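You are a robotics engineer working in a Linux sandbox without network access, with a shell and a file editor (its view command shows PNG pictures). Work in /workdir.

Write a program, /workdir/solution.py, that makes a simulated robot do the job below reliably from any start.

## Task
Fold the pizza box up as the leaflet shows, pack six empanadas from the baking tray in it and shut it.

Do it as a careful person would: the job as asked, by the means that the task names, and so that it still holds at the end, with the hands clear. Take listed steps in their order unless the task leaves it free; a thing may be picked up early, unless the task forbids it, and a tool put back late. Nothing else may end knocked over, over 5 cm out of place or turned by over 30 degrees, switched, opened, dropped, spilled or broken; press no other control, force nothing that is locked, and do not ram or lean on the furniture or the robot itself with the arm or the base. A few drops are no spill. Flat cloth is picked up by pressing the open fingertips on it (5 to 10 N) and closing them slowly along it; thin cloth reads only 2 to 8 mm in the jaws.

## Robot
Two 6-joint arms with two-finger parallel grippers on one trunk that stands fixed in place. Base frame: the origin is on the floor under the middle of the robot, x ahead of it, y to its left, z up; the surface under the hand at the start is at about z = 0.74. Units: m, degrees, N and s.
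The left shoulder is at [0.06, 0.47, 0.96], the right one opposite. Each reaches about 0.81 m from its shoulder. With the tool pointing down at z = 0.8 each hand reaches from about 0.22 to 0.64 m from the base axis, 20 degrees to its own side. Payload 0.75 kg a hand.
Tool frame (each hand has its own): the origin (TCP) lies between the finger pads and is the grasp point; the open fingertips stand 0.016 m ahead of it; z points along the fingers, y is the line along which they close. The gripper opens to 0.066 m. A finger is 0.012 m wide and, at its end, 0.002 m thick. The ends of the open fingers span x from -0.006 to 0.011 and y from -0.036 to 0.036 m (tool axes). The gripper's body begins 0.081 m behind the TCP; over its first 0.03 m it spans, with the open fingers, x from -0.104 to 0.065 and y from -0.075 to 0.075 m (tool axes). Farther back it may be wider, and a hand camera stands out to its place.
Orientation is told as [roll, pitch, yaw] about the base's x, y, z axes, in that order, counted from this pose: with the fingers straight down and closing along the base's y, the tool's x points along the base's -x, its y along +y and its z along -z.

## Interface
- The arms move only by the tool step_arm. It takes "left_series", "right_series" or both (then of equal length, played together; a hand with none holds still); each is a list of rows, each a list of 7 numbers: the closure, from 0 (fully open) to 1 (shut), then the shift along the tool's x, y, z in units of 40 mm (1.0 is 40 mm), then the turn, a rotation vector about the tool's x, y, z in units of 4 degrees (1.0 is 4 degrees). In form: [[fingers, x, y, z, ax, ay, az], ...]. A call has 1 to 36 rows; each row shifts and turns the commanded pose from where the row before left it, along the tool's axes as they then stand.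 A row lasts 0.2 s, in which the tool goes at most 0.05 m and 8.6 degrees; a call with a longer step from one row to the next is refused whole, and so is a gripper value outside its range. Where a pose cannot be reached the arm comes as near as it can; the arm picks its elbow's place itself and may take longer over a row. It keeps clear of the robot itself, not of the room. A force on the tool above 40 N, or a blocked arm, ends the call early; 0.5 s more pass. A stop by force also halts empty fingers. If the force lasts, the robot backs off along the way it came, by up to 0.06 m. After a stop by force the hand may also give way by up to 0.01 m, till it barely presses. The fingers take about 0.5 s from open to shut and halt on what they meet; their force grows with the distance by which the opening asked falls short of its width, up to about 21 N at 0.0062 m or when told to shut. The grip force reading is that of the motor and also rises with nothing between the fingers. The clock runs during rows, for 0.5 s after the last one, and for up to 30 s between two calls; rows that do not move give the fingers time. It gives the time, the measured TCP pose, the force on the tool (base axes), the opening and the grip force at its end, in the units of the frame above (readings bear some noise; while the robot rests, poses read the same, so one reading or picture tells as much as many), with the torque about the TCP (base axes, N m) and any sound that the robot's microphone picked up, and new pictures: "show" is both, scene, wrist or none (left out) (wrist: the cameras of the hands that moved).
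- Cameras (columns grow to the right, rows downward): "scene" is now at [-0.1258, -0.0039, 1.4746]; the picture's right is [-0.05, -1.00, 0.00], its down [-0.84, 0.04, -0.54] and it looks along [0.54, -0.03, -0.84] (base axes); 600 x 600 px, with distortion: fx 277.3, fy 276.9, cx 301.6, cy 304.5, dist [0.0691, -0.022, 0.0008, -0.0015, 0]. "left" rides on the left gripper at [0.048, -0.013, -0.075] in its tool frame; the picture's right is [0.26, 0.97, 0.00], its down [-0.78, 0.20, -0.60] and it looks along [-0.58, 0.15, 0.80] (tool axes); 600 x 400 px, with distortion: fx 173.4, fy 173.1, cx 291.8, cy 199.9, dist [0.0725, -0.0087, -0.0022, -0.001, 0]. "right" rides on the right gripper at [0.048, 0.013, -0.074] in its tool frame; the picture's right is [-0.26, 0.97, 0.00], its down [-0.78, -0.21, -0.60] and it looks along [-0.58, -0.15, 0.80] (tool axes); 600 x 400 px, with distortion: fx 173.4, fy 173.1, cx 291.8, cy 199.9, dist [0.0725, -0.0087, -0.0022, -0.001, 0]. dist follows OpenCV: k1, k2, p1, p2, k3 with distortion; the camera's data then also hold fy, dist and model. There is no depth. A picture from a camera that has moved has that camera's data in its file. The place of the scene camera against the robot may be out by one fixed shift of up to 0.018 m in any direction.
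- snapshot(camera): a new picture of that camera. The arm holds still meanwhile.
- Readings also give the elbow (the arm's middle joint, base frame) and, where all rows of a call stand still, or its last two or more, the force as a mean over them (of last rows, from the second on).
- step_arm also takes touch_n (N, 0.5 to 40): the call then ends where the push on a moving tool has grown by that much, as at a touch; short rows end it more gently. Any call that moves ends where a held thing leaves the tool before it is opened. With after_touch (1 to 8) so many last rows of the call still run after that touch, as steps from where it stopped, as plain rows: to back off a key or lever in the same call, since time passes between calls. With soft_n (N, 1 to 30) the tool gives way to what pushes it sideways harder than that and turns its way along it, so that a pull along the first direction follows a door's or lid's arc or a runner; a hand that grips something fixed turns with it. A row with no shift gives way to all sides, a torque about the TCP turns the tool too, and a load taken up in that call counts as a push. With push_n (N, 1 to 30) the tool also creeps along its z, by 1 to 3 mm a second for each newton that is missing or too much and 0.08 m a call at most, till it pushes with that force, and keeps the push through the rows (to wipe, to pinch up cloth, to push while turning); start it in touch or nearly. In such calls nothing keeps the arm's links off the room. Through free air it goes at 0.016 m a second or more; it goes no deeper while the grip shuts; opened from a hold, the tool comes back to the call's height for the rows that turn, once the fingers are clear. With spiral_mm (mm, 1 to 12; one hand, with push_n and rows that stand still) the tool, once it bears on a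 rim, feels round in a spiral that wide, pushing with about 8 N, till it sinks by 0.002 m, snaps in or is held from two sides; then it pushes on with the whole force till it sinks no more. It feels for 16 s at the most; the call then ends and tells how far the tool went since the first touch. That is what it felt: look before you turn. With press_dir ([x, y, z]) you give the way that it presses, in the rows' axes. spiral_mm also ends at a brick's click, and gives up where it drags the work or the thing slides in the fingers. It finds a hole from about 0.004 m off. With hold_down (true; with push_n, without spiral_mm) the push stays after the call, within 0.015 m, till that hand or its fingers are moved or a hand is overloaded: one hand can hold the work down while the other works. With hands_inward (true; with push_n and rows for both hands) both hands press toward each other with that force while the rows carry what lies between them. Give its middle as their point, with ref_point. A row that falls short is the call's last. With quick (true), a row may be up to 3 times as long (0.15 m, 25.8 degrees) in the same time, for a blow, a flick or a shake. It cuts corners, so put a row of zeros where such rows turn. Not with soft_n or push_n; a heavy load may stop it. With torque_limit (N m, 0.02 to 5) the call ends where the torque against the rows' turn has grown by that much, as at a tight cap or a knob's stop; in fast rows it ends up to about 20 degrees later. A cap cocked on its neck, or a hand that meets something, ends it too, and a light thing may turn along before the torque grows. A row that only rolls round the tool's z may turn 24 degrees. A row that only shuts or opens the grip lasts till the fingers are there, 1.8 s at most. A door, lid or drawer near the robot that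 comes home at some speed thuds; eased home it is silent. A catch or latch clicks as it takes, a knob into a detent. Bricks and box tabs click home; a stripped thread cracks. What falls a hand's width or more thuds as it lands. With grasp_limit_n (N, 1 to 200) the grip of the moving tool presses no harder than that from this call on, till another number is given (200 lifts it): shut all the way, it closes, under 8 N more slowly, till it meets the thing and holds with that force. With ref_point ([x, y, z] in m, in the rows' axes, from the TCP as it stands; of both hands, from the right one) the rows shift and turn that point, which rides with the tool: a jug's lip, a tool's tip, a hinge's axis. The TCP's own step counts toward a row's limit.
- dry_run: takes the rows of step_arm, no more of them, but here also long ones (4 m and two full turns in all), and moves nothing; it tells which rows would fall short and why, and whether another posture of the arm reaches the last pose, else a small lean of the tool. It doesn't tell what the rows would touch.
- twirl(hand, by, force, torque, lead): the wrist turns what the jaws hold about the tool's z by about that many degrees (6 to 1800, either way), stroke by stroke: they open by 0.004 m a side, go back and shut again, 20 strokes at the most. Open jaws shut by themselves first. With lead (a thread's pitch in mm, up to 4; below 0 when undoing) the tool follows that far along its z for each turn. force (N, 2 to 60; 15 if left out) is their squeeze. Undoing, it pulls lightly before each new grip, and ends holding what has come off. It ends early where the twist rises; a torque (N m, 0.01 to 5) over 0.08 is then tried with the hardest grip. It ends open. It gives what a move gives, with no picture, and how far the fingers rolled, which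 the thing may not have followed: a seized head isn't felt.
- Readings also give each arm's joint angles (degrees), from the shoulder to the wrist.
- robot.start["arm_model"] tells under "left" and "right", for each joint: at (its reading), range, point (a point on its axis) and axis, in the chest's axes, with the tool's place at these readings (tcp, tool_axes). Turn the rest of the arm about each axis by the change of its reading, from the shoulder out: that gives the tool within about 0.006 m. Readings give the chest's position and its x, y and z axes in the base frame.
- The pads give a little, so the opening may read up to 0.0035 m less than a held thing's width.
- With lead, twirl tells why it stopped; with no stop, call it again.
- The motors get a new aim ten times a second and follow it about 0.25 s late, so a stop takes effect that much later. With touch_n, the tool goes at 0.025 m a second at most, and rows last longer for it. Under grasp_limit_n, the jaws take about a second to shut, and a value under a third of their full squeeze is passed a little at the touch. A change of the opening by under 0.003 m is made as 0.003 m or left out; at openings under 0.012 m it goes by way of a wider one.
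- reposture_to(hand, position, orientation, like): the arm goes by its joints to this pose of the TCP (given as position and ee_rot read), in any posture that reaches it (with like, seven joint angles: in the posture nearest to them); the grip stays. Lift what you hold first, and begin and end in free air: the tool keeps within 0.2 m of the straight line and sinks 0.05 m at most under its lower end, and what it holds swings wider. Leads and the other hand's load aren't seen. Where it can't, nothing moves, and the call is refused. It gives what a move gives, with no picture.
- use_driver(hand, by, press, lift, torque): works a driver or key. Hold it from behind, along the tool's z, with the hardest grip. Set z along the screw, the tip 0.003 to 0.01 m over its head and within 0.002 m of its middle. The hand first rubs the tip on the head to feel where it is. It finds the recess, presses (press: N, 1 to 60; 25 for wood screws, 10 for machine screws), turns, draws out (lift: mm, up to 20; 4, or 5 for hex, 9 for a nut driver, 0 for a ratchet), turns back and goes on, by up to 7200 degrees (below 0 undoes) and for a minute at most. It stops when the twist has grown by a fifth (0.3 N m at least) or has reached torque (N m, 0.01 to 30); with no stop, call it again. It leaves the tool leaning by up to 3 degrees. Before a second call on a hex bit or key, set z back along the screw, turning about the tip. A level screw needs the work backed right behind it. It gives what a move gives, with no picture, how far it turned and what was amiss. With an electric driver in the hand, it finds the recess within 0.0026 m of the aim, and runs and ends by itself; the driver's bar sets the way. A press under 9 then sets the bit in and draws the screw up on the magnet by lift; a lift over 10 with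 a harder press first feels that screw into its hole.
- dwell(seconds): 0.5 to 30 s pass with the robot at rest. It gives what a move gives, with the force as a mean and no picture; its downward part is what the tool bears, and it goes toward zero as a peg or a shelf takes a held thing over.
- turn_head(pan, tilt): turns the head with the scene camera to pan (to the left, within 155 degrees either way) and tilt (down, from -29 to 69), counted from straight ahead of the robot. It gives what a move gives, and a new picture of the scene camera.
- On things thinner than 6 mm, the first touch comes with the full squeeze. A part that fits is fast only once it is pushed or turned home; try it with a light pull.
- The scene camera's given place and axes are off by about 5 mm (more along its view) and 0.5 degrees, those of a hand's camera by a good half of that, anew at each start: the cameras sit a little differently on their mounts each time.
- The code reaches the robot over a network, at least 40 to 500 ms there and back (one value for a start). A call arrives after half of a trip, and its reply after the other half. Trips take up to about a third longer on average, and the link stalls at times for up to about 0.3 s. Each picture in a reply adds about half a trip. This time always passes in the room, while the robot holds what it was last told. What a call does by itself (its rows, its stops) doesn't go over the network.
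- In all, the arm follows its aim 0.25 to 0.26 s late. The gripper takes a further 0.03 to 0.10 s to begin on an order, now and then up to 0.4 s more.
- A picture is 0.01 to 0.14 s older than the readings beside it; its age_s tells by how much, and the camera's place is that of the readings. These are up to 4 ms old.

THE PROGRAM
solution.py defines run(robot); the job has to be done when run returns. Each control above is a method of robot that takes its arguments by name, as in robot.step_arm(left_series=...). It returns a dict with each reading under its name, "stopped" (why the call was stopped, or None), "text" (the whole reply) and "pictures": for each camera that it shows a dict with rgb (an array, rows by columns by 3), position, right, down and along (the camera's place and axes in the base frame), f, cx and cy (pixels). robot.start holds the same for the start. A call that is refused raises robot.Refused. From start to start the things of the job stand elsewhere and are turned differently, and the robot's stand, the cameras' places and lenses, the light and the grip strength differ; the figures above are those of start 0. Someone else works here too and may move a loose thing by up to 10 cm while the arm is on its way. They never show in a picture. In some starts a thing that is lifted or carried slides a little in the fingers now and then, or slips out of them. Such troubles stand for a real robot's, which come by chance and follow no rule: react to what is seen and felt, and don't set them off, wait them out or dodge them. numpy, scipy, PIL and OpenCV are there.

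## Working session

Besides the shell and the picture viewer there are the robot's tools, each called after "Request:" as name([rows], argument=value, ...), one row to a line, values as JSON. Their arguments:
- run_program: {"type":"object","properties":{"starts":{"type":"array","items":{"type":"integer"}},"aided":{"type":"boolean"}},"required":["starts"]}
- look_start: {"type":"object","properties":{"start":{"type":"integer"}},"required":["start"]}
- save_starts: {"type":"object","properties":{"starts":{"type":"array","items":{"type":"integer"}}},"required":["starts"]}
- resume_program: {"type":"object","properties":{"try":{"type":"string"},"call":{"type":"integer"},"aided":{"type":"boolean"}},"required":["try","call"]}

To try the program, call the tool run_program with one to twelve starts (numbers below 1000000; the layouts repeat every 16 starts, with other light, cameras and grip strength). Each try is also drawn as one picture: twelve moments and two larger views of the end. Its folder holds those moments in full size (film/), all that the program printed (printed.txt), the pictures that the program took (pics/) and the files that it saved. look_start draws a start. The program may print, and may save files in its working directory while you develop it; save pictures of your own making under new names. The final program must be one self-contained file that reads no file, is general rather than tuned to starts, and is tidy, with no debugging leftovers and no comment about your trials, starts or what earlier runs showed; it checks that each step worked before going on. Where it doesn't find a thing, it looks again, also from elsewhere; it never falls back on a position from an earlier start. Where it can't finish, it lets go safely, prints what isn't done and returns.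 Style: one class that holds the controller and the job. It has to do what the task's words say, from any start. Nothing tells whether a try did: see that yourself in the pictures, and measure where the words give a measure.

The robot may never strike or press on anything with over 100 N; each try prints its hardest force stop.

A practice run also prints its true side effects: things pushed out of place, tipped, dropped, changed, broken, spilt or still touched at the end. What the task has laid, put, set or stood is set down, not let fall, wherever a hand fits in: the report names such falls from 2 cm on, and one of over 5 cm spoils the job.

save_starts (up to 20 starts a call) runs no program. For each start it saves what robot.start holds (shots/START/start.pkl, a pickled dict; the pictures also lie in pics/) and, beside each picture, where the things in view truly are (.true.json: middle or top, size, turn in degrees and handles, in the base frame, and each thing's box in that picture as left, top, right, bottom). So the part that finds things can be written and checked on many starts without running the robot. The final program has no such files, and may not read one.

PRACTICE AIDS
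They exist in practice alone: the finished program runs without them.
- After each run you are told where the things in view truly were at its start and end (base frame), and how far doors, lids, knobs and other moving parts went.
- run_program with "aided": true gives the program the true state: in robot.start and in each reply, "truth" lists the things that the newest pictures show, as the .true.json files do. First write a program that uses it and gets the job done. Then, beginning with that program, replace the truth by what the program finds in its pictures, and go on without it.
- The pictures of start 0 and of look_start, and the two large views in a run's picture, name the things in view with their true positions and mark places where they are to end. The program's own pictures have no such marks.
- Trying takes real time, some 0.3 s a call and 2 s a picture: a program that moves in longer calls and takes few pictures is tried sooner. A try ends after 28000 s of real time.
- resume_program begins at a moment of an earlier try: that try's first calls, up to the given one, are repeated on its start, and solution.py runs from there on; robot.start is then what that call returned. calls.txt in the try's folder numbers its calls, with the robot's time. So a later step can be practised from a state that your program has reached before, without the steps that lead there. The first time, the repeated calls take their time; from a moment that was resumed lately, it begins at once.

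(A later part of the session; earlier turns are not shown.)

Request:
run_program(starts=[17,33,49,65,81,97,146,100,103,106,109,112], aided=true)

```text
start 17: the program ran to its end; ended at 2355 s after 1495 calls; force stops 8, the hardest at 49 N; side effects: none; picture: runs/098_start17/film.png
truly, at the start (base frame, m): pizza box middle [0.304, -0.234, 0.741], turned 135.0 degrees; empanada middle [0.584, 0.068, 0.757], turned 51.0 degrees; pizza box inside top [0.303, -0.235, 0.743], turned 135.0 degrees; empanada middle [0.588, 0.183, 0.757], turned -138.0 degrees; empanada middle [0.47, 0.058, 0.757], turned 44.0 degrees; empanada middle [0.643, 0.131, 0.757], turned -127.0 degrees; empanada middle [0.529, 0.121, 0.757], turned -130.0 degrees; empanada middle [0.525, 0.006, 0.757], turned -140.0 degrees; pizza box front wall middle [0.4, -0.137, 0.741], turned to -0.0 degrees (shut 90.0, open 0.0); pizza box wall top middle [0.42, -0.117, 0.741], turned to 0.0 degrees (shut 90.0, open 0.0); pizza box inner wall middle [0.439, -0.098, 0.741], turned to 0.0 degrees (shut 90.0, open 0.0); pizza box right front ear middle [0.308, -0.044, 0.741], turned to -0.0 degrees (shut 90.0, open 0.0); pizza box left front ear middle [0.494, -0.229, 0.741], turned to -0.0 degrees (shut 90.0, open 0.0); pizza box right side middle [0.211, -0.141, 0.741], turned to 0.0 degrees (shut 90.0, open 0.0); pizza box left side middle [0.397, -0.326, 0.741], turned to 0.0 degrees (shut 90.0, open 0.0); pizza box back wall middle [0.207, -0.33, 0.741], turned to -0.0 degrees (shut 90.0, open 0.0)
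truly, at the end (base frame, m): box leaflet middle [0.569, -0.421, 0.873], turned -135.0 degrees; pizza box back wall middle [0.295, -0.164, 0.766], turned to 87.5 degrees (shut 90.0, open 0.0)
truly, parts that move: pizza box front wall turns from 90 (shut) to 0 (open) degrees: -0 at the start, -0.2 to 91.5 on the way, 89.4 at the end; pizza box wall top turns from 90 (shut) to 0 (open) degrees: 0 at the start, -0.3 to 97.4 on the way, 90.2 at the end; pizza box inner wall turns from 90 (shut) to 0 (open) degrees: 0 at the start, -0.3 to 109.4 on the way, 88.9 at the end; pizza box right front ear turns from 90 (shut) to 0 (open) degrees: -0 at the start, -20.8 to 165 on the way, 89.6 at the end; pizza box left front ear turns from 90 (shut) to 0 (open) degrees: -0 at the start, -71.1 to 167.6 on the way, 89.6 at the end; pizza box right side turns from 90 (shut) to 0 (open) degrees: 0 at the start, 0 to 145.9 on the way, 89.8 at the end; pizza box left side turns from 90 (shut) to 0 (open) degrees: 0 at the start, 0 to 158.5 on the way, 89.9 at the end; pizza box back wall turns from 90 (shut) to 0 (open) degrees: -0 at the start, -0.4 to 90.5 on the way, 87.5 at the end

start 33: the program ran to its end; ended at 2874 s after 1699 calls; force stops 3, the hardest at 40 N; side effects: empanada tray was pushed out of place; picture: runs/098_start33/film.png
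truly, at the start (base frame, m): pizza box middle [0.304, -0.234, 0.741], turned 135.0 degrees; empanada middle [0.584, 0.068, 0.757], turned 51.0 degrees; pizza box inside top [0.303, -0.235, 0.743], turned 135.0 degrees; empanada middle [0.588, 0.183, 0.757], turned -138.0 degrees; empanada middle [0.47, 0.058, 0.757], turned 44.0 degrees; empanada middle [0.643, 0.131, 0.757], turned -127.0 degrees; empanada middle [0.529, 0.121, 0.757], turned -130.0 degrees; empanada middle [0.525, 0.006, 0.757], turned -140.0 degrees; pizza box right side middle [0.211, -0.141, 0.741], turned to 0.0 degrees (shut 90.0, open 0.0); pizza box right front ear middle [0.308, -0.044, 0.741], turned to -0.0 degrees (shut 90.0, open 0.0); pizza box front wall middle [0.4, -0.137, 0.741], turned to -0.0 degrees (shut 90.0, open 0.0); pizza box wall top middle [0.42, -0.117, 0.741], turned to 0.0 degrees (shut 90.0, open 0.0); pizza box inner wall middle [0.439, -0.098, 0.741], turned to 0.0 degrees (shut 90.0, open 0.0); pizza box back wall middle [0.207, -0.33, 0.741], turned to -0.0 degrees (shut 90.0, open 0.0); pizza box left side middle [0.397, -0.326, 0.741], turned to 0.0 degrees (shut 90.0, open 0.0); pizza box left front ear middle [0.494, -0.229, 0.741], turned to -0.0 degrees (shut 90.0, open 0.0)
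truly, at the end (base frame, m): pizza box middle [0.359, -0.01, 0.741], turned 178.0 degrees; empanada middle [0.413, -0.057, 0.756], turned -88.0 degrees; pizza box inside top [0.359, -0.012, 0.743], turned 178.0 degrees; empanada middle [0.358, -0.055, 0.756], turned 83.0 degrees; empanada middle [0.306, -0.054, 0.756], turned 90.0 degrees; empanada middle [0.415, 0.022, 0.756], turned 87.0 degrees; empanada middle [0.364, 0.024, 0.756], turned -91.0 degrees; empanada middle [0.658, 0.239, 0.757], turned -117.0 degrees; pizza box lid flap middle [0.346, -0.377, 0.835], turned to 61.4 degrees (shut 90.0, open 0.0); pizza box lid middle [0.35, -0.271, 0.786], turned to -2.0 degrees (shut 90.0, open 0.0); pizza box right lid wing middle [0.249, -0.265, 0.806], turned to 94.0 degrees (shut 90.0, open 0.0); pizza box left lid wing middle [0.45, -0.273, 0.805], turned to 95.7 degrees (shut 90.0, open 0.0); box leaflet middle [0.702, -0.542, 0.873], turned -135.0 degrees
truly, parts that move: pizza box right side turns from 90 (shut) to 0 (open) degrees: 0 at the start, 0 to 146.6 on the way, 89.5 at the end; pizza box right front ear turns from 90 (shut) to 0 (open) degrees: -0 at the start, -22.9 to 163.4 on the way, 89.6 at the end; pizza box front wall turns from 90 (shut) to 0 (open) degrees: -0 at the start, -0.2 to 92.3 on the way, 89.4 at the end; pizza box wall top turns from 90 (shut) to 0 (open) degrees: 0 at the start, -0.2 to 97.8 on the way, 85.1 at the end; pizza box inner wall turns from 90 (shut) to 0 (open) degrees: 0 at the start, -0.1 to 109.4 on the way, 94 at the end; pizza box back wall turns from 90 (shut) to 0 (open) degrees: -0 at the start, -1.3 to 69.1 on the way, 18 at the end; pizza box left side turns from 90 (shut) to 0 (open) degrees: 0 at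 the start, 0 to 144.7 on the way, 88.9 at the end; pizza box left front ear turns from 90 (shut) to 0 (open) degrees: -0 at the start, -22.8 to 169 on the way, 89.6 at the end

start 49: the program ran to its end; ended at 1766 s after 1202 calls; force stops 4, the hardest at 40 N; side effects: none; picture: runs/098_start49/film.png
truly, at the start (base frame, m): pizza box middle [0.304, -0.234, 0.741], turned 135.0 degrees; empanada middle [0.584, 0.068, 0.757], turned 51.0 degrees; pizza box inside top [0.303, -0.235, 0.743], turned 135.0 degrees; empanada middle [0.588, 0.183, 0.757], turned -138.0 degrees; empanada middle [0.47, 0.058, 0.757], turned 44.0 degrees; empanada middle [0.643, 0.131, 0.757], turned -127.0 degrees; empanada middle [0.529, 0.121, 0.757], turned -130.0 degrees; empanada middle [0.525, 0.006, 0.757], turned -140.0 degrees; pizza box front wall middle [0.4, -0.137, 0.741], turned to -0.0 degrees (shut 90.0, open 0.0); pizza box right front ear middle [0.308, -0.044, 0.741], turned to -0.0 degrees (shut 90.0, open 0.0); pizza box wall top middle [0.42, -0.117, 0.741], turned to 0.0 degrees (shut 90.0, open 0.0); baking tray middle [0.557, 0.095, 0.746], turned 137.0 degrees; pizza box right side middle [0.211, -0.141, 0.741], turned to 0.0 degrees (shut 90.0, open 0.0); pizza box inner wall middle [0.439, -0.098, 0.741], turned to 0.0 degrees (shut 90.0, open 0.0); pizza box left front ear middle [0.494, -0.229, 0.741], turned to -0.0 degrees (shut 90.0, open 0.0); pizza box left side middle [0.397, -0.326, 0.741], turned to 0.0 degrees (shut 90.0, open 0.0)
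truly, at the end (base frame, m): pizza box middle [0.354, -0.17, 0.741], turned 180.0 degrees; pizza box inside top [0.354, -0.171, 0.743], turned 180.0 degrees; box leaflet middle [0.565, -0.416, 0.873], turned -131.0 degrees; pizza box back wall middle [0.353, -0.282, 0.766], turned to 87.5 degrees (shut 90.0, open 0.0); pizza box lid middle [0.354, -0.177, 0.789], turned to 93.3 degrees (shut 90.0, open 0.0); pizza box right lid wing middle [0.252, -0.173, 0.77], turned to 90.5 degrees (shut 90.0, open 0.0); pizza box right side middle [0.247, -0.169, 0.766], turned to 89.4 degrees (shut 90.0, open 0.0); pizza box left lid wing middle [0.455, -0.174, 0.77], turned to 94.5 degrees (shut 90.0, open 0.0)
truly, parts that move: pizza box front wall turns from 90 (shut) to 0 (open) degrees: -0 at the start, -0.2 to 91.3 on the way, 89.4 at the end; pizza box right front ear turns from 90 (shut) to 0 (open) degrees: -0 at the start, -28.1 to 166.2 on the way, 89.6 at the end; pizza box wall top turns from 90 (shut) to 0 (open) degrees: 0 at the start, -0.3 to 98 on the way, 89.8 at the end; pizza box right side turns from 90 (shut) to 0 (open) degrees: 0 at the start, 0 to 148.7 on the way, 89.4 at the end; pizza box inner wall turns from 90 (shut) to 0 (open) degrees: 0 at the start, -0.1 to 109.9 on the way, 89.4 at the end; pizza box left front ear turns from 90 (shut) to 0 (open) degrees: -0 at the start, -75.6 to 163.1 on the way, 89.6 at the end; pizza box left side turns from 90 (shut) to 0 (open) degrees: 0 at the start, 0 to 160.1 on the way, 89.6 at the end; pizza box back wall turns from 90 (shut) to 0 (open) degrees: -0 at the start, -0.4 to 90.5 on the way, 87.5 at the end

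start 65: the program ran to its end; ended at 2032 s after 1369 calls; force stops 9, the hardest at 44 N; side effects: none; picture: runs/098_start65/film.png
truly, at the start (base frame, m): pizza box middle [0.304, -0.234, 0.741], turned 135.0 degrees; empanada middle [0.584, 0.068, 0.757], turned 51.0 degrees; pizza box inside top [0.303, -0.235, 0.743], turned 135.0 degrees; empanada middle [0.588, 0.183, 0.757], turned -138.0 degrees; empanada middle [0.47, 0.058, 0.757], turned 44.0 degrees; empanada middle [0.643, 0.131, 0.757], turned -127.0 degrees; empanada middle [0.529, 0.121, 0.757], turned -130.0 degrees; empanada middle [0.525, 0.006, 0.757], turned -140.0 degrees; pizza box front wall middle [0.4, -0.137, 0.741], turned to -0.0 degrees (shut 90.0, open 0.0); pizza box right front ear middle [0.308, -0.044, 0.741], turned to -0.0 degrees (shut 90.0, open 0.0); baking tray middle [0.557, 0.095, 0.746], turned 137.0 degrees; pizza box wall top middle [0.42, -0.117, 0.741], turned to 0.0 degrees (shut 90.0, open 0.0); pizza box right side middle [0.211, -0.141, 0.741], turned to 0.0 degrees (shut 90.0, open 0.0); pizza box inner wall middle [0.439, -0.098, 0.741], turned to 0.0 degrees (shut 90.0, open 0.0); pizza box left front ear middle [0.494, -0.229, 0.741], turned to -0.0 degrees (shut 90.0, open 0.0); pizza box left side middle [0.397, -0.326, 0.741], turned to 0.0 degrees (shut 90.0, open 0.0)
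truly, at the end (base frame, m): pizza box middle [0.348, -0.159, 0.741], turned 179.0 degrees; pizza box inside top [0.348, -0.161, 0.743], turned 179.0 degrees; box leaflet middle [0.572, -0.424, 0.873], turned -135.0 degrees; pizza box back wall middle [0.347, -0.272, 0.766], turned to 87.5 degrees (shut 90.0, open 0.0); pizza box lid middle [0.348, -0.166, 0.789], turned to 93.3 degrees (shut 90.0, open 0.0); pizza box right lid wing middle [0.246, -0.162, 0.769], turned to 89.4 degrees (shut 90.0, open 0.0)
truly, parts that move: pizza box front wall turns from 90 (shut) to 0 (open) degrees: -0 at the start, -0.2 to 91.2 on the way, 89.4 at the end; pizza box right front ear turns from 90 (shut) to 0 (open) degrees: -0 at the start, -39.3 to 165.6 on the way, 89.6 at the end; pizza box wall top turns from 90 (shut) to 0 (open) degrees: 0 at the start, -0.2 to 98 on the way, 90.6 at the end; pizza box right side turns from 90 (shut) to 0 (open) degrees: 0 at the start, 0 to 150.8 on the way, 89.5 at the end; pizza box inner wall turns from 90 (shut) to 0 (open) degrees: 0 at the start, -0.1 to 109.8 on the way, 88.5 at the end; pizza box left front ear turns from 90 (shut) to 0 (open) degrees: -0 at the start, -44.2 to 168 on the way, 89.6 at the end; pizza box left side turns from 90 (shut) to 0 (open) degrees: 0 at the start, 0 to 153.1 on the way, 89.4 at the end; pizza box back wall turns from 90 (shut) to 0 (open) degrees: -0 at the start, -0.8 to 90.5 on the way, 87.5 at the end

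start 81: the program ran to its end; ended at 1844 s after 1256 calls; force stops 3, the hardest at 40 N; side effects: none; picture: runs/098_start81/film.png
truly, at the start (base frame, m): pizza box middle [0.304, -0.234, 0.741], turned 135.0 degrees; empanada middle [0.584, 0.068, 0.757], turned 51.0 degrees; pizza box inside top [0.303, -0.235, 0.743], turned 135.0 degrees; empanada middle [0.588, 0.183, 0.757], turned -138.0 degrees; empanada middle [0.47, 0.058, 0.757], turned 44.0 degrees; empanada middle [0.643, 0.131, 0.757], turned -127.0 degrees; empanada middle [0.529, 0.121, 0.757], turned -130.0 degrees; empanada middle [0.525, 0.006, 0.757], turned -140.0 degrees; pizza box front wall middle [0.4, -0.137, 0.741], turned to -0.0 degrees (shut 90.0, open 0.0); pizza box right front ear middle [0.308, -0.044, 0.741], turned to -0.0 degrees (shut 90.0, open 0.0); pizza box wall top middle [0.42, -0.117, 0.741], turned to 0.0 degrees (shut 90.0, open 0.0); pizza box right side middle [0.211, -0.141, 0.741], turned to 0.0 degrees (shut 90.0, open 0.0); pizza box inner wall middle [0.439, -0.098, 0.741], turned to 0.0 degrees (shut 90.0, open 0.0); pizza box left front ear middle [0.494, -0.229, 0.741], turned to -0.0 degrees (shut 90.0, open 0.0); pizza box left side middle [0.397, -0.326, 0.741], turned to 0.0 degrees (shut 90.0, open 0.0); pizza box back wall middle [0.207, -0.33, 0.741], turned to -0.0 degrees (shut 90.0, open 0.0)
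truly, at the end (base frame, m): pizza box middle [0.344, -0.159, 0.741], turned 177.0 degrees; pizza box inside top [0.344, -0.161, 0.743], turned 177.0 degrees; box leaflet middle [0.566, -0.426, 0.873], turned -134.0 degrees; pizza box back wall middle [0.339, -0.272, 0.766], turned to 87.5 degrees (shut 90.0, open 0.0); pizza box lid middle [0.344, -0.166, 0.789], turned to 93.5 degrees (shut 90.0, open 0.0); pizza box right lid wing middle [0.244, -0.158, 0.769], turned to 95.4 degrees (shut 90.0, open 0.0); pizza box left lid wing middle [0.444, -0.168, 0.769], turned to 96.1 degrees (shut 90.0, open 0.0)
truly, parts that move: pizza box front wall turns from 90 (shut) to 0 (open) degrees: -0 at the start, -0.2 to 91.2 on the way, 89.4 at the end; pizza box right front ear turns from 90 (shut) to 0 (open) degrees: -0 at the start, -31.2 to 168 on the way, 89.6 at the end; pizza box wall top turns from 90 (shut) to 0 (open) degrees: 0 at the start, -0.2 to 97.9 on the way, 90.4 at the end; pizza box right side turns from 90 (shut) to 0 (open) degrees: 0 at the start, 0 to 148.2 on the way, 89.6 at the end; pizza box inner wall turns from 90 (shut) to 0 (open) degrees: 0 at the start, 0 to 109.1 on the way, 88.7 at the end; pizza box left front ear turns from 90 (shut) to 0 (open) degrees: -0 at the start, -71.9 to 167.2 on the way, 89.6 at the end; pizza box left side turns from 90 (shut) to 0 (open) degrees: 0 at the start, 0 to 158.8 on the way, 90.1 at the end; pizza box back wall turns from 90 (shut) to 0 (open) degrees: -0 at the start, -0.6 to 90.5 on the way, 87.5 at the end

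start 97: the program ran to its end; ended at 2589 s after 1706 calls; force stops 13, the hardest at 40 N; side effects: none; picture: runs/098_start97/film.png
truly, at the start (base frame, m): pizza box middle [0.304, -0.234, 0.741], turned 135.0 degrees; empanada middle [0.584, 0.068, 0.757], turned 51.0 degrees; pizza box inside top [0.303, -0.235, 0.743], turned 135.0 degrees; empanada middle [0.588, 0.183, 0.757], turned -138.0 degrees; empanada middle [0.47, 0.058, 0.757], turned 44.0 degrees; empanada middle [0.643, 0.131, 0.757], turned -127.0 degrees; empanada middle [0.529, 0.121, 0.757], turned -130.0 degrees; empanada middle [0.525, 0.006, 0.757], turned -140.0 degrees; pizza box front wall middle [0.4, -0.137, 0.741], turned to -0.0 degrees (shut 90.0, open 0.0); pizza box right front ear middle [0.308, -0.044, 0.741], turned to -0.0 degrees (shut 90.0, open 0.0); pizza box wall top middle [0.42, -0.117, 0.741], turned to 0.0 degrees (shut 90.0, open 0.0); pizza box right side middle [0.211, -0.141, 0.741], turned to 0.0 degrees (shut 90.0, open 0.0); pizza box inner wall middle [0.439, -0.098, 0.741], turned to 0.0 degrees (shut 90.0, open 0.0); baking tray middle [0.557, 0.095, 0.746], turned 137.0 degrees; pizza box left front ear middle [0.494, -0.229, 0.741], turned to -0.0 degrees (shut 90.0, open 0.0); pizza box left side middle [0.397, -0.326, 0.741], turned to 0.0 degrees (shut 90.0, open 0.0)
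truly, at the end (base frame, m): pizza box middle [0.35, -0.166, 0.741], turned 177.0 degrees; pizza box inside top [0.35, -0.168, 0.743], turned 177.0 degrees; box leaflet middle [0.568, -0.426, 0.873], turned -132.0 degrees; pizza box back wall middle [0.343, -0.279, 0.766], turned to 87.5 degrees (shut 90.0, open 0.0); pizza box lid middle [0.35, -0.173, 0.788], turned to 93.7 degrees (shut 90.0, open 0.0); pizza box left lid wing middle [0.45, -0.176, 0.769], turned to 94.9 degrees (shut 90.0, open 0.0); pizza box right lid wing middle [0.248, -0.164, 0.769], turned to 91.3 degrees (shut 90.0, open 0.0)
truly, parts that move: pizza box front wall turns from 90 (shut) to 0 (open) degrees: -0 at the start, -0.2 to 91.4 on the way, 89.4 at the end; pizza box right front ear turns from 90 (shut) to 0 (open) degrees: -0 at the start, -27.9 to 165 on the way, 89.6 at the end; pizza box wall top turns from 90 (shut) to 0 (open) degrees: 0 at the start, -0.3 to 98 on the way, 89.4 at the end; pizza box right side turns from 90 (shut) to 0 (open) degrees: 0 at the start, 0 to 146.9 on the way, 89.4 at the end; pizza box inner wall turns from 90 (shut) to 0 (open) degrees: 0 at the start, 0 to 108.9 on the way, 89.8 at the end; pizza box left front ear turns from 90 (shut) to 0 (open) degrees: -0 at the start, -71.5 to 165.6 on the way, 89.6 at the end; pizza box left side turns from 90 (shut) to 0 (open) degrees: 0 at the start, 0 to 158.9 on the way, 89.8 at the end; pizza box back wall turns from 90 (shut) to 0 (open) degrees: -0 at the start, -0.5 to 90.5 on the way, 87.5 at the end

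start 146: the program ran to its end; ended at 2107 s after 1795 calls; force stops 14, the hardest at 41 N; side effects: empanada6 was dropped, not set down; empanada was let fall 6 cm into its place; picture: runs/098_start146/film.png
truly, at the start (base frame, m): pizza box middle [0.43, -0.1, 0.741], turned -180.0 degrees; empanada middle [0.496, 0.244, 0.757], turned -11.0 degrees; pizza box inside top [0.43, -0.102, 0.743], turned -180.0 degrees; empanada middle [0.579, 0.223, 0.757], turned 163.0 degrees; empanada middle [0.412, 0.265, 0.757], turned -19.0 degrees; empanada middle [0.514, 0.318, 0.757], turned 170.0 degrees; empanada middle [0.598, 0.297, 0.757], turned -21.0 degrees; empanada middle [0.431, 0.339, 0.757], turned -8.0 degrees; pizza box right side middle [0.299, -0.1, 0.741], turned to 0.0 degrees (shut 90.0, open 0.0); pizza box right front ear middle [0.299, 0.037, 0.741], turned to -0.0 degrees (shut 90.0, open 0.0); pizza box front wall middle [0.43, 0.036, 0.741], turned to -0.0 degrees (shut 90.0, open 0.0); baking tray middle [0.505, 0.281, 0.746], turned -104.0 degrees; pizza box wall top middle [0.43, 0.064, 0.741], turned to 0.0 degrees (shut 90.0, open 0.0); pizza box inner wall middle [0.43, 0.091, 0.741], turned to 0.0 degrees (shut 90.0, open 0.0); pizza box right back ear middle [0.299, -0.236, 0.741], turned to 0.0 degrees (shut 90.0, open 0.0); pizza box back wall middle [0.43, -0.237, 0.741], turned to -0.0 degrees (shut 90.0, open 0.0)
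truly, at the end (base frame, m): pizza box middle [0.363, -0.012, 0.741], turned 179.0 degrees; baking tray middle [0.505, 0.281, 0.746], turned -104.0 degrees
truly, parts that move: pizza box right side turns from 90 (shut) to 0 (open) degrees: 0 at the start, 0 to 147.1 on the way, 89.2 at the end; pizza box right front ear turns from 90 (shut) to 0 (open) degrees: -0 at the start, -24.7 to 162.5 on the way, 89.6 at the end; pizza box front wall turns from 90 (shut) to 0 (open) degrees: -0 at the start, -0.2 to 91.3 on the way, 89.4 at the end; pizza box wall top turns from 90 (shut) to 0 (open) degrees: 0 at the start, 0 to 98.2 on the way, 89.7 at the end; pizza box inner wall turns from 90 (shut) to 0 (open) degrees: 0 at the start, -0.1 to 109.1 on the way, 89.5 at the end; pizza box right back ear turns from 90 (shut) to 0 (open) degrees: 0 at the start, -25 to 169 on the way, 90 at the end; pizza box back wall turns from 90 (shut) to 0 (open) degrees: -0 at the start, -1.6 to 90.5 on the way, 87.3 at the end; pizza box left side turns from 90 (shut) to 0 (open) degrees: 0 at the start, 0 to 161.7 on the way, 89.2 at the end

start 100: the program ran to its end; ended at 1781 s after 1214 calls; force stops 7, the hardest at 47 N; side effects: empanada6 was dropped, not set down; empanada was let fall 7 cm into its place; picture: runs/098_start100/film.png
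truly, at the start (base frame, m): pizza box middle [0.43, -0.1, 0.741], turned -180.0 degrees; empanada middle [0.49, 0.261, 0.757], turned -78.0 degrees; pizza box inside top [0.43, -0.102, 0.743], turned -180.0 degrees; empanada middle [0.391, 0.318, 0.757], turned -68.0 degrees; empanada middle [0.434, 0.424, 0.757], turned -65.0 degrees; empanada middle [0.418, 0.236, 0.757], turned 106.0 degrees; empanada middle [0.462, 0.342, 0.757], turned 113.0 degrees; empanada middle [0.363, 0.399, 0.757], turned -76.0 degrees; pizza box right front ear middle [0.299, 0.037, 0.741], turned to -0.0 degrees (shut 90.0, open 0.0); pizza box right side middle [0.299, -0.1, 0.741], turned to 0.0 degrees (shut 90.0, open 0.0); pizza box front wall middle [0.43, 0.036, 0.741], turned to -0.0 degrees (shut 90.0, open 0.0); pizza box wall top middle [0.43, 0.064, 0.741], turned to 0.0 degrees (shut 90.0, open 0.0); pizza box inner wall middle [0.43, 0.091, 0.741], turned to 0.0 degrees (shut 90.0, open 0.0); pizza box right back ear middle [0.299, -0.236, 0.741], turned to 0.0 degrees (shut 90.0, open 0.0); baking tray middle [0.426, 0.33, 0.746], turned -161.0 degrees; pizza box left front ear middle [0.561, 0.037, 0.741], turned to -0.0 degrees (shut 90.0, open 0.0)
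truly, at the end (base frame, m): baking tray middle [0.426, 0.33, 0.746], turned -161.0 degrees
truly, parts that move: pizza box right front ear turns from 90 (shut) to 0 (open) degrees: -0 at the start, -26 to 158.5 on the way, 89.6 at the end; pizza box right side turns from 90 (shut) to 0 (open) degrees: 0 at the start, 0 to 147.7 on the way, 90 at the end; pizza box front wall turns from 90 (shut) to 0 (open) degrees: -0 at the start, -0.2 to 91.4 on the way, 89.4 at the end; pizza box wall top turns from 90 (shut) to 0 (open) degrees: 0 at the start, -0.1 to 98 on the way, 90.4 at the end; pizza box inner wall turns from 90 (shut) to 0 (open) degrees: 0 at the start, -0.4 to 109.1 on the way, 88.8 at the end; pizza box right back ear turns from 90 (shut) to 0 (open) degrees: 0 at the start, -26.3 to 172 on the way, 90 at the end; pizza box left front ear turns from 90 (shut) to 0 (open) degrees: -0 at the start, -72.7 to 167.1 on the way, 89.6 at the end; pizza box lid flap turns from 90 (shut) to 0 (open) degrees: 0 at the start, 0 to 111.4 on the way, 86.2 at the end

start 103: the program ran to its end; ended at 1364 s after 1033 calls; force stops 2, the hardest at 40 N; side effects: none; picture: runs/098_start103/film.png
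truly, at the start (base frame, m): pizza box middle [0.38, -0.15, 0.741], turned -180.0 degrees; empanada middle [0.4, 0.216, 0.757], turned -8.0 degrees; pizza box inside top [0.38, -0.152, 0.743], turned -180.0 degrees; empanada middle [0.485, 0.199, 0.757], turned 174.0 degrees; empanada middle [0.5, 0.273, 0.757], turned 163.0 degrees; empanada middle [0.316, 0.233, 0.757], turned 161.0 degrees; empanada middle [0.331, 0.307, 0.757], turned -15.0 degrees; empanada middle [0.416, 0.29, 0.757], turned 171.0 degrees; baking tray middle [0.408, 0.253, 0.746], turned 78.0 degrees; pizza box right front ear middle [0.249, -0.013, 0.741], turned to -0.0 degrees (shut 90.0, open 0.0); pizza box front wall middle [0.38, -0.014, 0.741], turned to -0.0 degrees (shut 90.0, open 0.0); pizza box wall top middle [0.38, 0.014, 0.741], turned to 0.0 degrees (shut 90.0, open 0.0); pizza box inner wall middle [0.38, 0.041, 0.741], turned to 0.0 degrees (shut 90.0, open 0.0); pizza box right side middle [0.249, -0.15, 0.741], turned to 0.0 degrees (shut 90.0, open 0.0); pizza box left front ear middle [0.511, -0.013, 0.741], turned to -0.0 degrees (shut 90.0, open 0.0); pizza box left side middle [0.511, -0.15, 0.741], turned to 0.0 degrees (shut 90.0, open 0.0)
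truly, at the end (base frame, m): baking tray middle [0.408, 0.253, 0.746], turned 78.0 degrees
truly, parts that move: pizza box right front ear turns from 90 (shut) to 0 (open) degrees: -0 at the start, -30.2 to 170.6 on the way, 89.6 at the end; pizza box front wall turns from 90 (shut) to 0 (open) degrees: -0 at the start, -0.2 to 91 on the way, 89.4 at the end; pizza box wall top turns from 90 (shut) to 0 (open) degrees: 0 at the start, -0.1 to 98.4 on the way, 90.2 at the end; pizza box inner wall turns from 90 (shut) to 0 (open) degrees: 0 at the start, 0 to 109.2 on the way, 88.9 at the end; pizza box right side turns from 90 (shut) to 0 (open) degrees: 0 at the start, 0 to 148.9 on the way, 89.3 at the end; pizza box left front ear turns from 90 (shut) to 0 (open) degrees: -0 at the start, -73.1 to 164.6 on the way, 89.6 at the end; pizza box left side turns from 90 (shut) to 0 (open) degrees: 0 at the start, 0 to 159.4 on the way, 89.7 at the end; pizza box lid flap turns from 90 (shut) to 0 (open) degrees: 0 at the start, 0 to 113 on the way, 86.6 at the end

start 106: the program ran to its end; ended at 1552 s after 1192 calls; force stops 9, the hardest at 43 N; side effects: empanada1 was dropped, not set down; empanada was let fall 5 cm into its place; picture: runs/098_start106/film.png
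truly, at the start (base frame, m): pizza box middle [0.38, -0.15, 0.741], turned -180.0 degrees; empanada middle [0.288, 0.28, 0.757], turned -1.0 degrees; pizza box inside top [0.38, -0.152, 0.743], turned -180.0 degrees; empanada middle [0.374, 0.282, 0.757], turned -175.0 degrees; empanada middle [0.376, 0.206, 0.757], turned 6.0 degrees; empanada middle [0.46, 0.284, 0.757], turned 177.0 degrees; empanada middle [0.462, 0.208, 0.757], turned -172.0 degrees; empanada middle [0.29, 0.204, 0.757], turned 175.0 degrees; baking tray middle [0.375, 0.244, 0.746], turned 92.0 degrees; pizza box right front ear middle [0.249, -0.013, 0.741], turned to -0.0 degrees (shut 90.0, open 0.0); pizza box front wall middle [0.38, -0.014, 0.741], turned to -0.0 degrees (shut 90.0, open 0.0); pizza box wall top middle [0.38, 0.014, 0.741], turned to 0.0 degrees (shut 90.0, open 0.0); pizza box inner wall middle [0.38, 0.041, 0.741], turned to 0.0 degrees (shut 90.0, open 0.0); pizza box right side middle [0.249, -0.15, 0.741], turned to 0.0 degrees (shut 90.0, open 0.0); pizza box left front ear middle [0.511, -0.013, 0.741], turned to -0.0 degrees (shut 90.0, open 0.0); pizza box left side middle [0.511, -0.15, 0.741], turned to 0.0 degrees (shut 90.0, open 0.0)
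truly, at the end (base frame, m): baking tray middle [0.375, 0.244, 0.746], turned 92.0 degrees
truly, parts that move: pizza box right front ear turns from 90 (shut) to 0 (open) degrees: -0 at the start, -68.4 to 165 on the way, 89.6 at the end; pizza box front wall turns from 90 (shut) to 0 (open) degrees: -0 at the start, -0.2 to 91.1 on the way, 89.4 at the end; pizza box wall top turns from 90 (shut) to 0 (open) degrees: 0 at the start, 0 to 98.9 on the way, 90.9 at the end; pizza box inner wall turns from 90 (shut) to 0 (open) degrees: 0 at the start, -1.5 to 109.1 on the way, 88.3 at the end; pizza box right side turns from 90 (shut) to 0 (open) degrees: 0 at the start, 0 to 157.8 on the way, 91.2 at the end; pizza box left front ear turns from 90 (shut) to 0 (open) degrees: -0 at the start, -74.2 to 163.2 on the way, 89.6 at the end; pizza box left side turns from 90 (shut) to 0 (open) degrees: 0 at the start, 0 to 159.6 on the way, 89.3 at the end; pizza box lid flap turns from 90 (shut) to 0 (open) degrees: 0 at the start, 0 to 111.2 on the way, 87.1 at the end

start 109: the program ran to its end; ended at 1600 s after 1131 calls; force stops 1, the hardest at 40 N; side effects: empanada1 was dropped, not set down; empanada was let fall 6 cm into its place; picture: runs/098_start109/film.png
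truly, at the start (base frame, m): pizza box middle [0.43, -0.1, 0.741], turned -180.0 degrees; empanada middle [0.544, 0.278, 0.757], turned -161.0 degrees; pizza box inside top [0.43, -0.102, 0.743], turned -180.0 degrees; empanada middle [0.376, 0.241, 0.757], turned -174.0 degrees; empanada middle [0.443, 0.334, 0.757], turned -164.0 degrees; empanada middle [0.359, 0.315, 0.757], turned 10.0 degrees; empanada middle [0.46, 0.259, 0.757], turned 17.0 degrees; empanada middle [0.527, 0.352, 0.757], turned -172.0 degrees; pizza box right front ear middle [0.299, 0.037, 0.741], turned to -0.0 degrees (shut 90.0, open 0.0); pizza box right side middle [0.299, -0.1, 0.741], turned to 0.0 degrees (shut 90.0, open 0.0); pizza box front wall middle [0.43, 0.036, 0.741], turned to -0.0 degrees (shut 90.0, open 0.0); pizza box wall top middle [0.43, 0.064, 0.741], turned to 0.0 degrees (shut 90.0, open 0.0); pizza box inner wall middle [0.43, 0.091, 0.741], turned to 0.0 degrees (shut 90.0, open 0.0); pizza box right back ear middle [0.299, -0.236, 0.741], turned to 0.0 degrees (shut 90.0, open 0.0); baking tray middle [0.452, 0.296, 0.746], turned 103.0 degrees; pizza box back wall middle [0.43, -0.237, 0.741], turned to -0.0 degrees (shut 90.0, open 0.0)
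truly, at the end (base frame, m): pizza box middle [0.362, -0.019, 0.741], turned 177.0 degrees; baking tray middle [0.451, 0.297, 0.746], turned 103.0 degrees
truly, parts that move: pizza box right front ear turns from 90 (shut) to 0 (open) degrees: -0 at the start, -34.1 to 171.2 on the way, 89.6 at the end; pizza box right side turns from 90 (shut) to 0 (open) degrees: 0 at the start, 0 to 150.2 on the way, 89.2 at the end; pizza box front wall turns from 90 (shut) to 0 (open) degrees: -0 at the start, -0.2 to 91.3 on the way, 89.4 at the end; pizza box wall top turns from 90 (shut) to 0 (open) degrees: 0 at the start, -0.2 to 97.5 on the way, 89.2 at the end; pizza box inner wall turns from 90 (shut) to 0 (open) degrees: 0 at the start, 0 to 109.2 on the way, 90 at the end; pizza box right back ear turns from 90 (shut) to 0 (open) degrees: 0 at the start, -34.6 to 172 on the way, 90.1 at the end; pizza box back wall turns from 90 (shut) to 0 (open) degrees: -0 at the start, -0.9 to 90.5 on the way, 87.3 at the end; pizza box left front ear turns from 90 (shut) to 0 (open) degrees: -0 at the start, -43.1 to 169.1 on the way, 89.6 at the end

start 112: the program ran to its end; ended at 1985 s after 1462 calls; force stops 26, the hardest at 46 N; side effects: none; picture: runs/098_start112/film.png
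truly, at the start (base frame, m): pizza box middle [0.43, -0.1, 0.741], turned -180.0 degrees; empanada middle [0.49, 0.329, 0.757], turned -161.0 degrees; pizza box inside top [0.43, -0.102, 0.743], turned -180.0 degrees; empanada middle [0.427, 0.233, 0.757], turned 10.0 degrees; empanada middle [0.407, 0.307, 0.757], turned 21.0 degrees; empanada middle [0.51, 0.255, 0.757], turned 18.0 degrees; empanada middle [0.593, 0.277, 0.757], turned -168.0 degrees; empanada middle [0.574, 0.351, 0.757], turned 8.0 degrees; pizza box right front ear middle [0.299, 0.037, 0.741], turned to -0.0 degrees (shut 90.0, open 0.0); pizza box front wall middle [0.43, 0.036, 0.741], turned to -0.0 degrees (shut 90.0, open 0.0); pizza box wall top middle [0.43, 0.064, 0.741], turned to 0.0 degrees (shut 90.0, open 0.0); pizza box right side middle [0.299, -0.1, 0.741], turned to 0.0 degrees (shut 90.0, open 0.0); pizza box inner wall middle [0.43, 0.091, 0.741], turned to 0.0 degrees (shut 90.0, open 0.0); baking tray middle [0.5, 0.292, 0.746], turned -75.0 degrees; pizza box left front ear middle [0.561, 0.037, 0.741], turned to -0.0 degrees (shut 90.0, open 0.0); pizza box left side middle [0.561, -0.1, 0.741], turned to 0.0 degrees (shut 90.0, open 0.0)
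truly, at the end (base frame, m): pizza box middle [0.347, -0.007, 0.741], turned 178.0 degrees; baking tray middle [0.5, 0.292, 0.746], turned -75.0 degrees
truly, parts that move: pizza box right front ear turns from 90 (shut) to 0 (open) degrees: -0 at the start, -71.2 to 169.3 on the way, 89.6 at the end; pizza box front wall turns from 90 (shut) to 0 (open) degrees: -0 at the start, -0.2 to 91.3 on the way, 89.4 at the end; pizza box wall top turns from 90 (shut) to 0 (open) degrees: 0 at the start, -0.1 to 98.3 on the way, 89.1 at the end; pizza box right side turns from 90 (shut) to 0 (open) degrees: 0 at the start, 0 to 158.7 on the way, 90.5 at the end; pizza box inner wall turns from 90 (shut) to 0 (open) degrees: 0 at the start, -1.3 to 107.9 on the way, 90.1 at the end; pizza box left front ear turns from 90 (shut) to 0 (open) degrees: -0 at the start, -72.2 to 169.5 on the way, 89.6 at the end; pizza box left side turns from 90 (shut) to 0 (open) degrees: 0 at the start, 0 to 158.9 on the way, 89.3 at the end; pizza box right back ear turns from 90 (shut) to 0 (open) degrees: 0 at the start, -71.2 to 172 on the way, 91.2 at the end
```

```bash
cd /workdir; for s in 17 33 49 65 81 97 146 100 103 106 109 112; do echo "== $s: $(grep '^== ' runs/098_start$s/log.txt | sed 's/== //; s/ t=/:/; s/\..*//' | tr '\n' ' ')"; grep -h "GIVEUP\|ERROR\|DROP" runs/098_start$s/log.txt | cut -c1-200; done; sed -n '/^== 8 /,$p' runs/098_start33/log.txt | cut -c1-220 | head -90
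```

```text
== 17: 0:104 1:337 2:929 3:1090 4:1133 5:1236 6:1305 7:1870 8:1967 9:2208 10:2296 11:2354 
== 33: 0:110 1:359 2:1453 3:1640 4:1688 5:1796 6:1870 7:2456 8:2526 
GIVEUP pack the empanadas a place is out of reach pack take go lay
GIVEUP pack the empanadas a place is out of reach pack take go lay
== 49: 0:93 1:305 2:594 3:734 4:774 5:866 6:927 7:1276 8:1355 9:1604 10:1687 11:1765 
== 65: 0:98 1:317 2:753 3:923 4:963 5:1053 6:1117 7:1577 8:1641 9:1867 10:1952 11:2031 
== 81: 0:93 1:306 2:703 3:857 4:898 5:990 6:1051 7:1379 8:1439 9:1683 10:1765 11:1843 
== 97: 0:101 1:330 2:950 3:1133 4:1176 5:1270 6:1337 7:1993 8:2060 9:2419 10:2506 11:2588 
== 146: 0:90 1:90 2:463 3:591 4:628 5:715 6:770 7:1774 8:1828 9:2027 10:2106 11:2106 
DROP 6 [0.015 0.   ] 2021.5
== 100: 0:103 1:103 2:443 3:620 4:663 5:764 6:829 7:1389 8:1475 9:1696 10:1781 11:1781 
DROP 5 [0.016 0.022] 1653.2
== 103: 0:93 1:93 2:387 3:526 4:565 5:655 6:713 7:1004 8:1062 9:1285 10:1364 11:1364 
DROP 4 [-0.019  0.017] 1185.1
== 106: 0:93 1:93 2:397 3:532 4:571 5:652 6:726 7:1172 8:1229 9:1473 10:1551 11:1551 
DROP 6 [ 0.038 -0.045] 1418.7
== 109: 0:98 1:98 2:420 3:599 4:640 5:736 6:798 7:1240 8:1299 9:1512 10:1600 11:1600 
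DROP 6 [0.046 0.017] 1506.0
== 112: 0:98 1:98 2:439 3:615 4:656 5:748 6:811 7:1591 8:1651 9:1900 10:1984 11:1984 
DROP 2 [-0.015 -0.027] 1719.8
== 8 t=2526.4
L81 t2534 0.69 (356 -5 -1.4) e(-4 -0 1) top=92[85] s+=93[89] be+=96[91]
    got l tip (115 191 8) err (1 -1 0) F (-7 6 4) w37.0/0 g3 stock 6/0/0.0 emp(475 184) d(1 5 -4) W35
L82 t2560 l0.55 (357 -7 -1.7) e(-3 -3 0) top=92[85] be+=96[91]
    set l tip (55 -45 8) err (1 -1 1) F (-11 14 4) w36.6/0 g4
L83 t2577 0.70 (356 -5 -1.5) e(-4 -0 0) top=92[85] be+=96[91]
    got l tip (173 256 7) err (2 0 -0) F (-4 3 1) w36.6/0 g4 stock 5/0/1.0 emp(534 247) d(-3 10 6) W33
L84 t2604 l0.59 (358 -6 -1.7) e(-2 -2 0) top=92[85] be+=96[91]
    set l tip (1 -48 7) err (3 -3 1) F (6 -9 4) w37.0/0 g4
L85 t2622 0.68 (356 -4 -1.5) e(-4 0 0) top=92[85] be+=96[91]
    got l tip (231 313 7) err (1 -0 -1) F (-9 4 3) w35.9/0 g4 stock 4/0/2.1 emp(595 303) d(-5 7 -3) W33
L86 t2647 l0.58 (358 -5 -1.9) e(-2 -1 0) top=92[85] be+=96[91]
    set l tip (-51 -45 9) err (4 -1 3) F (-7 12 8) w36.3/0 g5
L87 t2664 0.71 (356 -4 -1.6) e(-4 0 0) top=92[85] s+=93[89] be+=96[91]
    got l tip (165 139 5) err (2 0 -1) F (6 -4 1) w36.6/0 g4 stock 3/0/3.2 emp(525 132) d(-1 9 2) W34
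L88 t2690 l0.56 (357 -7 -1.7) e(-2 -2 0) top=92[85] be+=95[91]
    set l tip (55 35 5) err (0 -1 1) F (4 -4 -2) w36.6/0 g4
L89 t2705 0.69 (356 -4 -1.6) e(-3 0 0) top=92[85] be+=95[91]
    got l tip (227 199 5) err (-0 1 -2) F (4 -1 2) w37.0/0 g3 stock 2/0/4.1 emp(590 188) d(1 7 -3) W33
L90 t2731 l0.58 (358 -8 -1.7) e(-1 -4 0) top=92[85]
    set l tip (3 36 6) err (2 0 1) F (2 -0 3) w36.3/0 g4
L91 t2748 0.72 (356 -4 -1.6) e(-3 0 0) top=92[85] s+=93[89]
    got l tip (284 262 8) err (-2 1 -3) F (-15 9 4) w36.6/0 g3 stock 1/0/5.1 emp(649 250) d(-3 10 2) W30
    >>['slip']
L92 t2775 0.71 (356 -4 -1.6) e(-4 1 0) top=92[85] s+=94[89]
    got l tip (285 259 11) err (2 -3 2) F (-3 2 2) w32.9/0 g5 stock 1/0/5.1 emp(647 252) d(-2 10 -0) W30
    >>['slip']
L93 t2802 0.72 (356 -4 -1.6) e(-4 1 0) top=92[85] s+=95[89]
    got l tip (289 260 17) err (1 0 1) F (-13 5 2) w27.8/0 g5 stock 1/0/5.1 emp(651 250) d(-2 10 2) W32
L94 t2830 0.71 (356 -4 -1.6) e(-4 1 0) top=92[85] s+=95[89] be+=95[91]
GIVEUP pack the empanadas a place is out of reach pack take go lay
    stock 1/0/5.1 emp(657 249) d(-1 10 5) W35
L95 t2853 0.72 (356 -4 -1.6) e(-4 1 0) top=92[85] s+=95[89] be+=96[91]
GIVEUP pack the empanadas a place is out of reach pack take go lay
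    stock 1/0/5.1 emp(656 249) d(-2 10 4) W34
```

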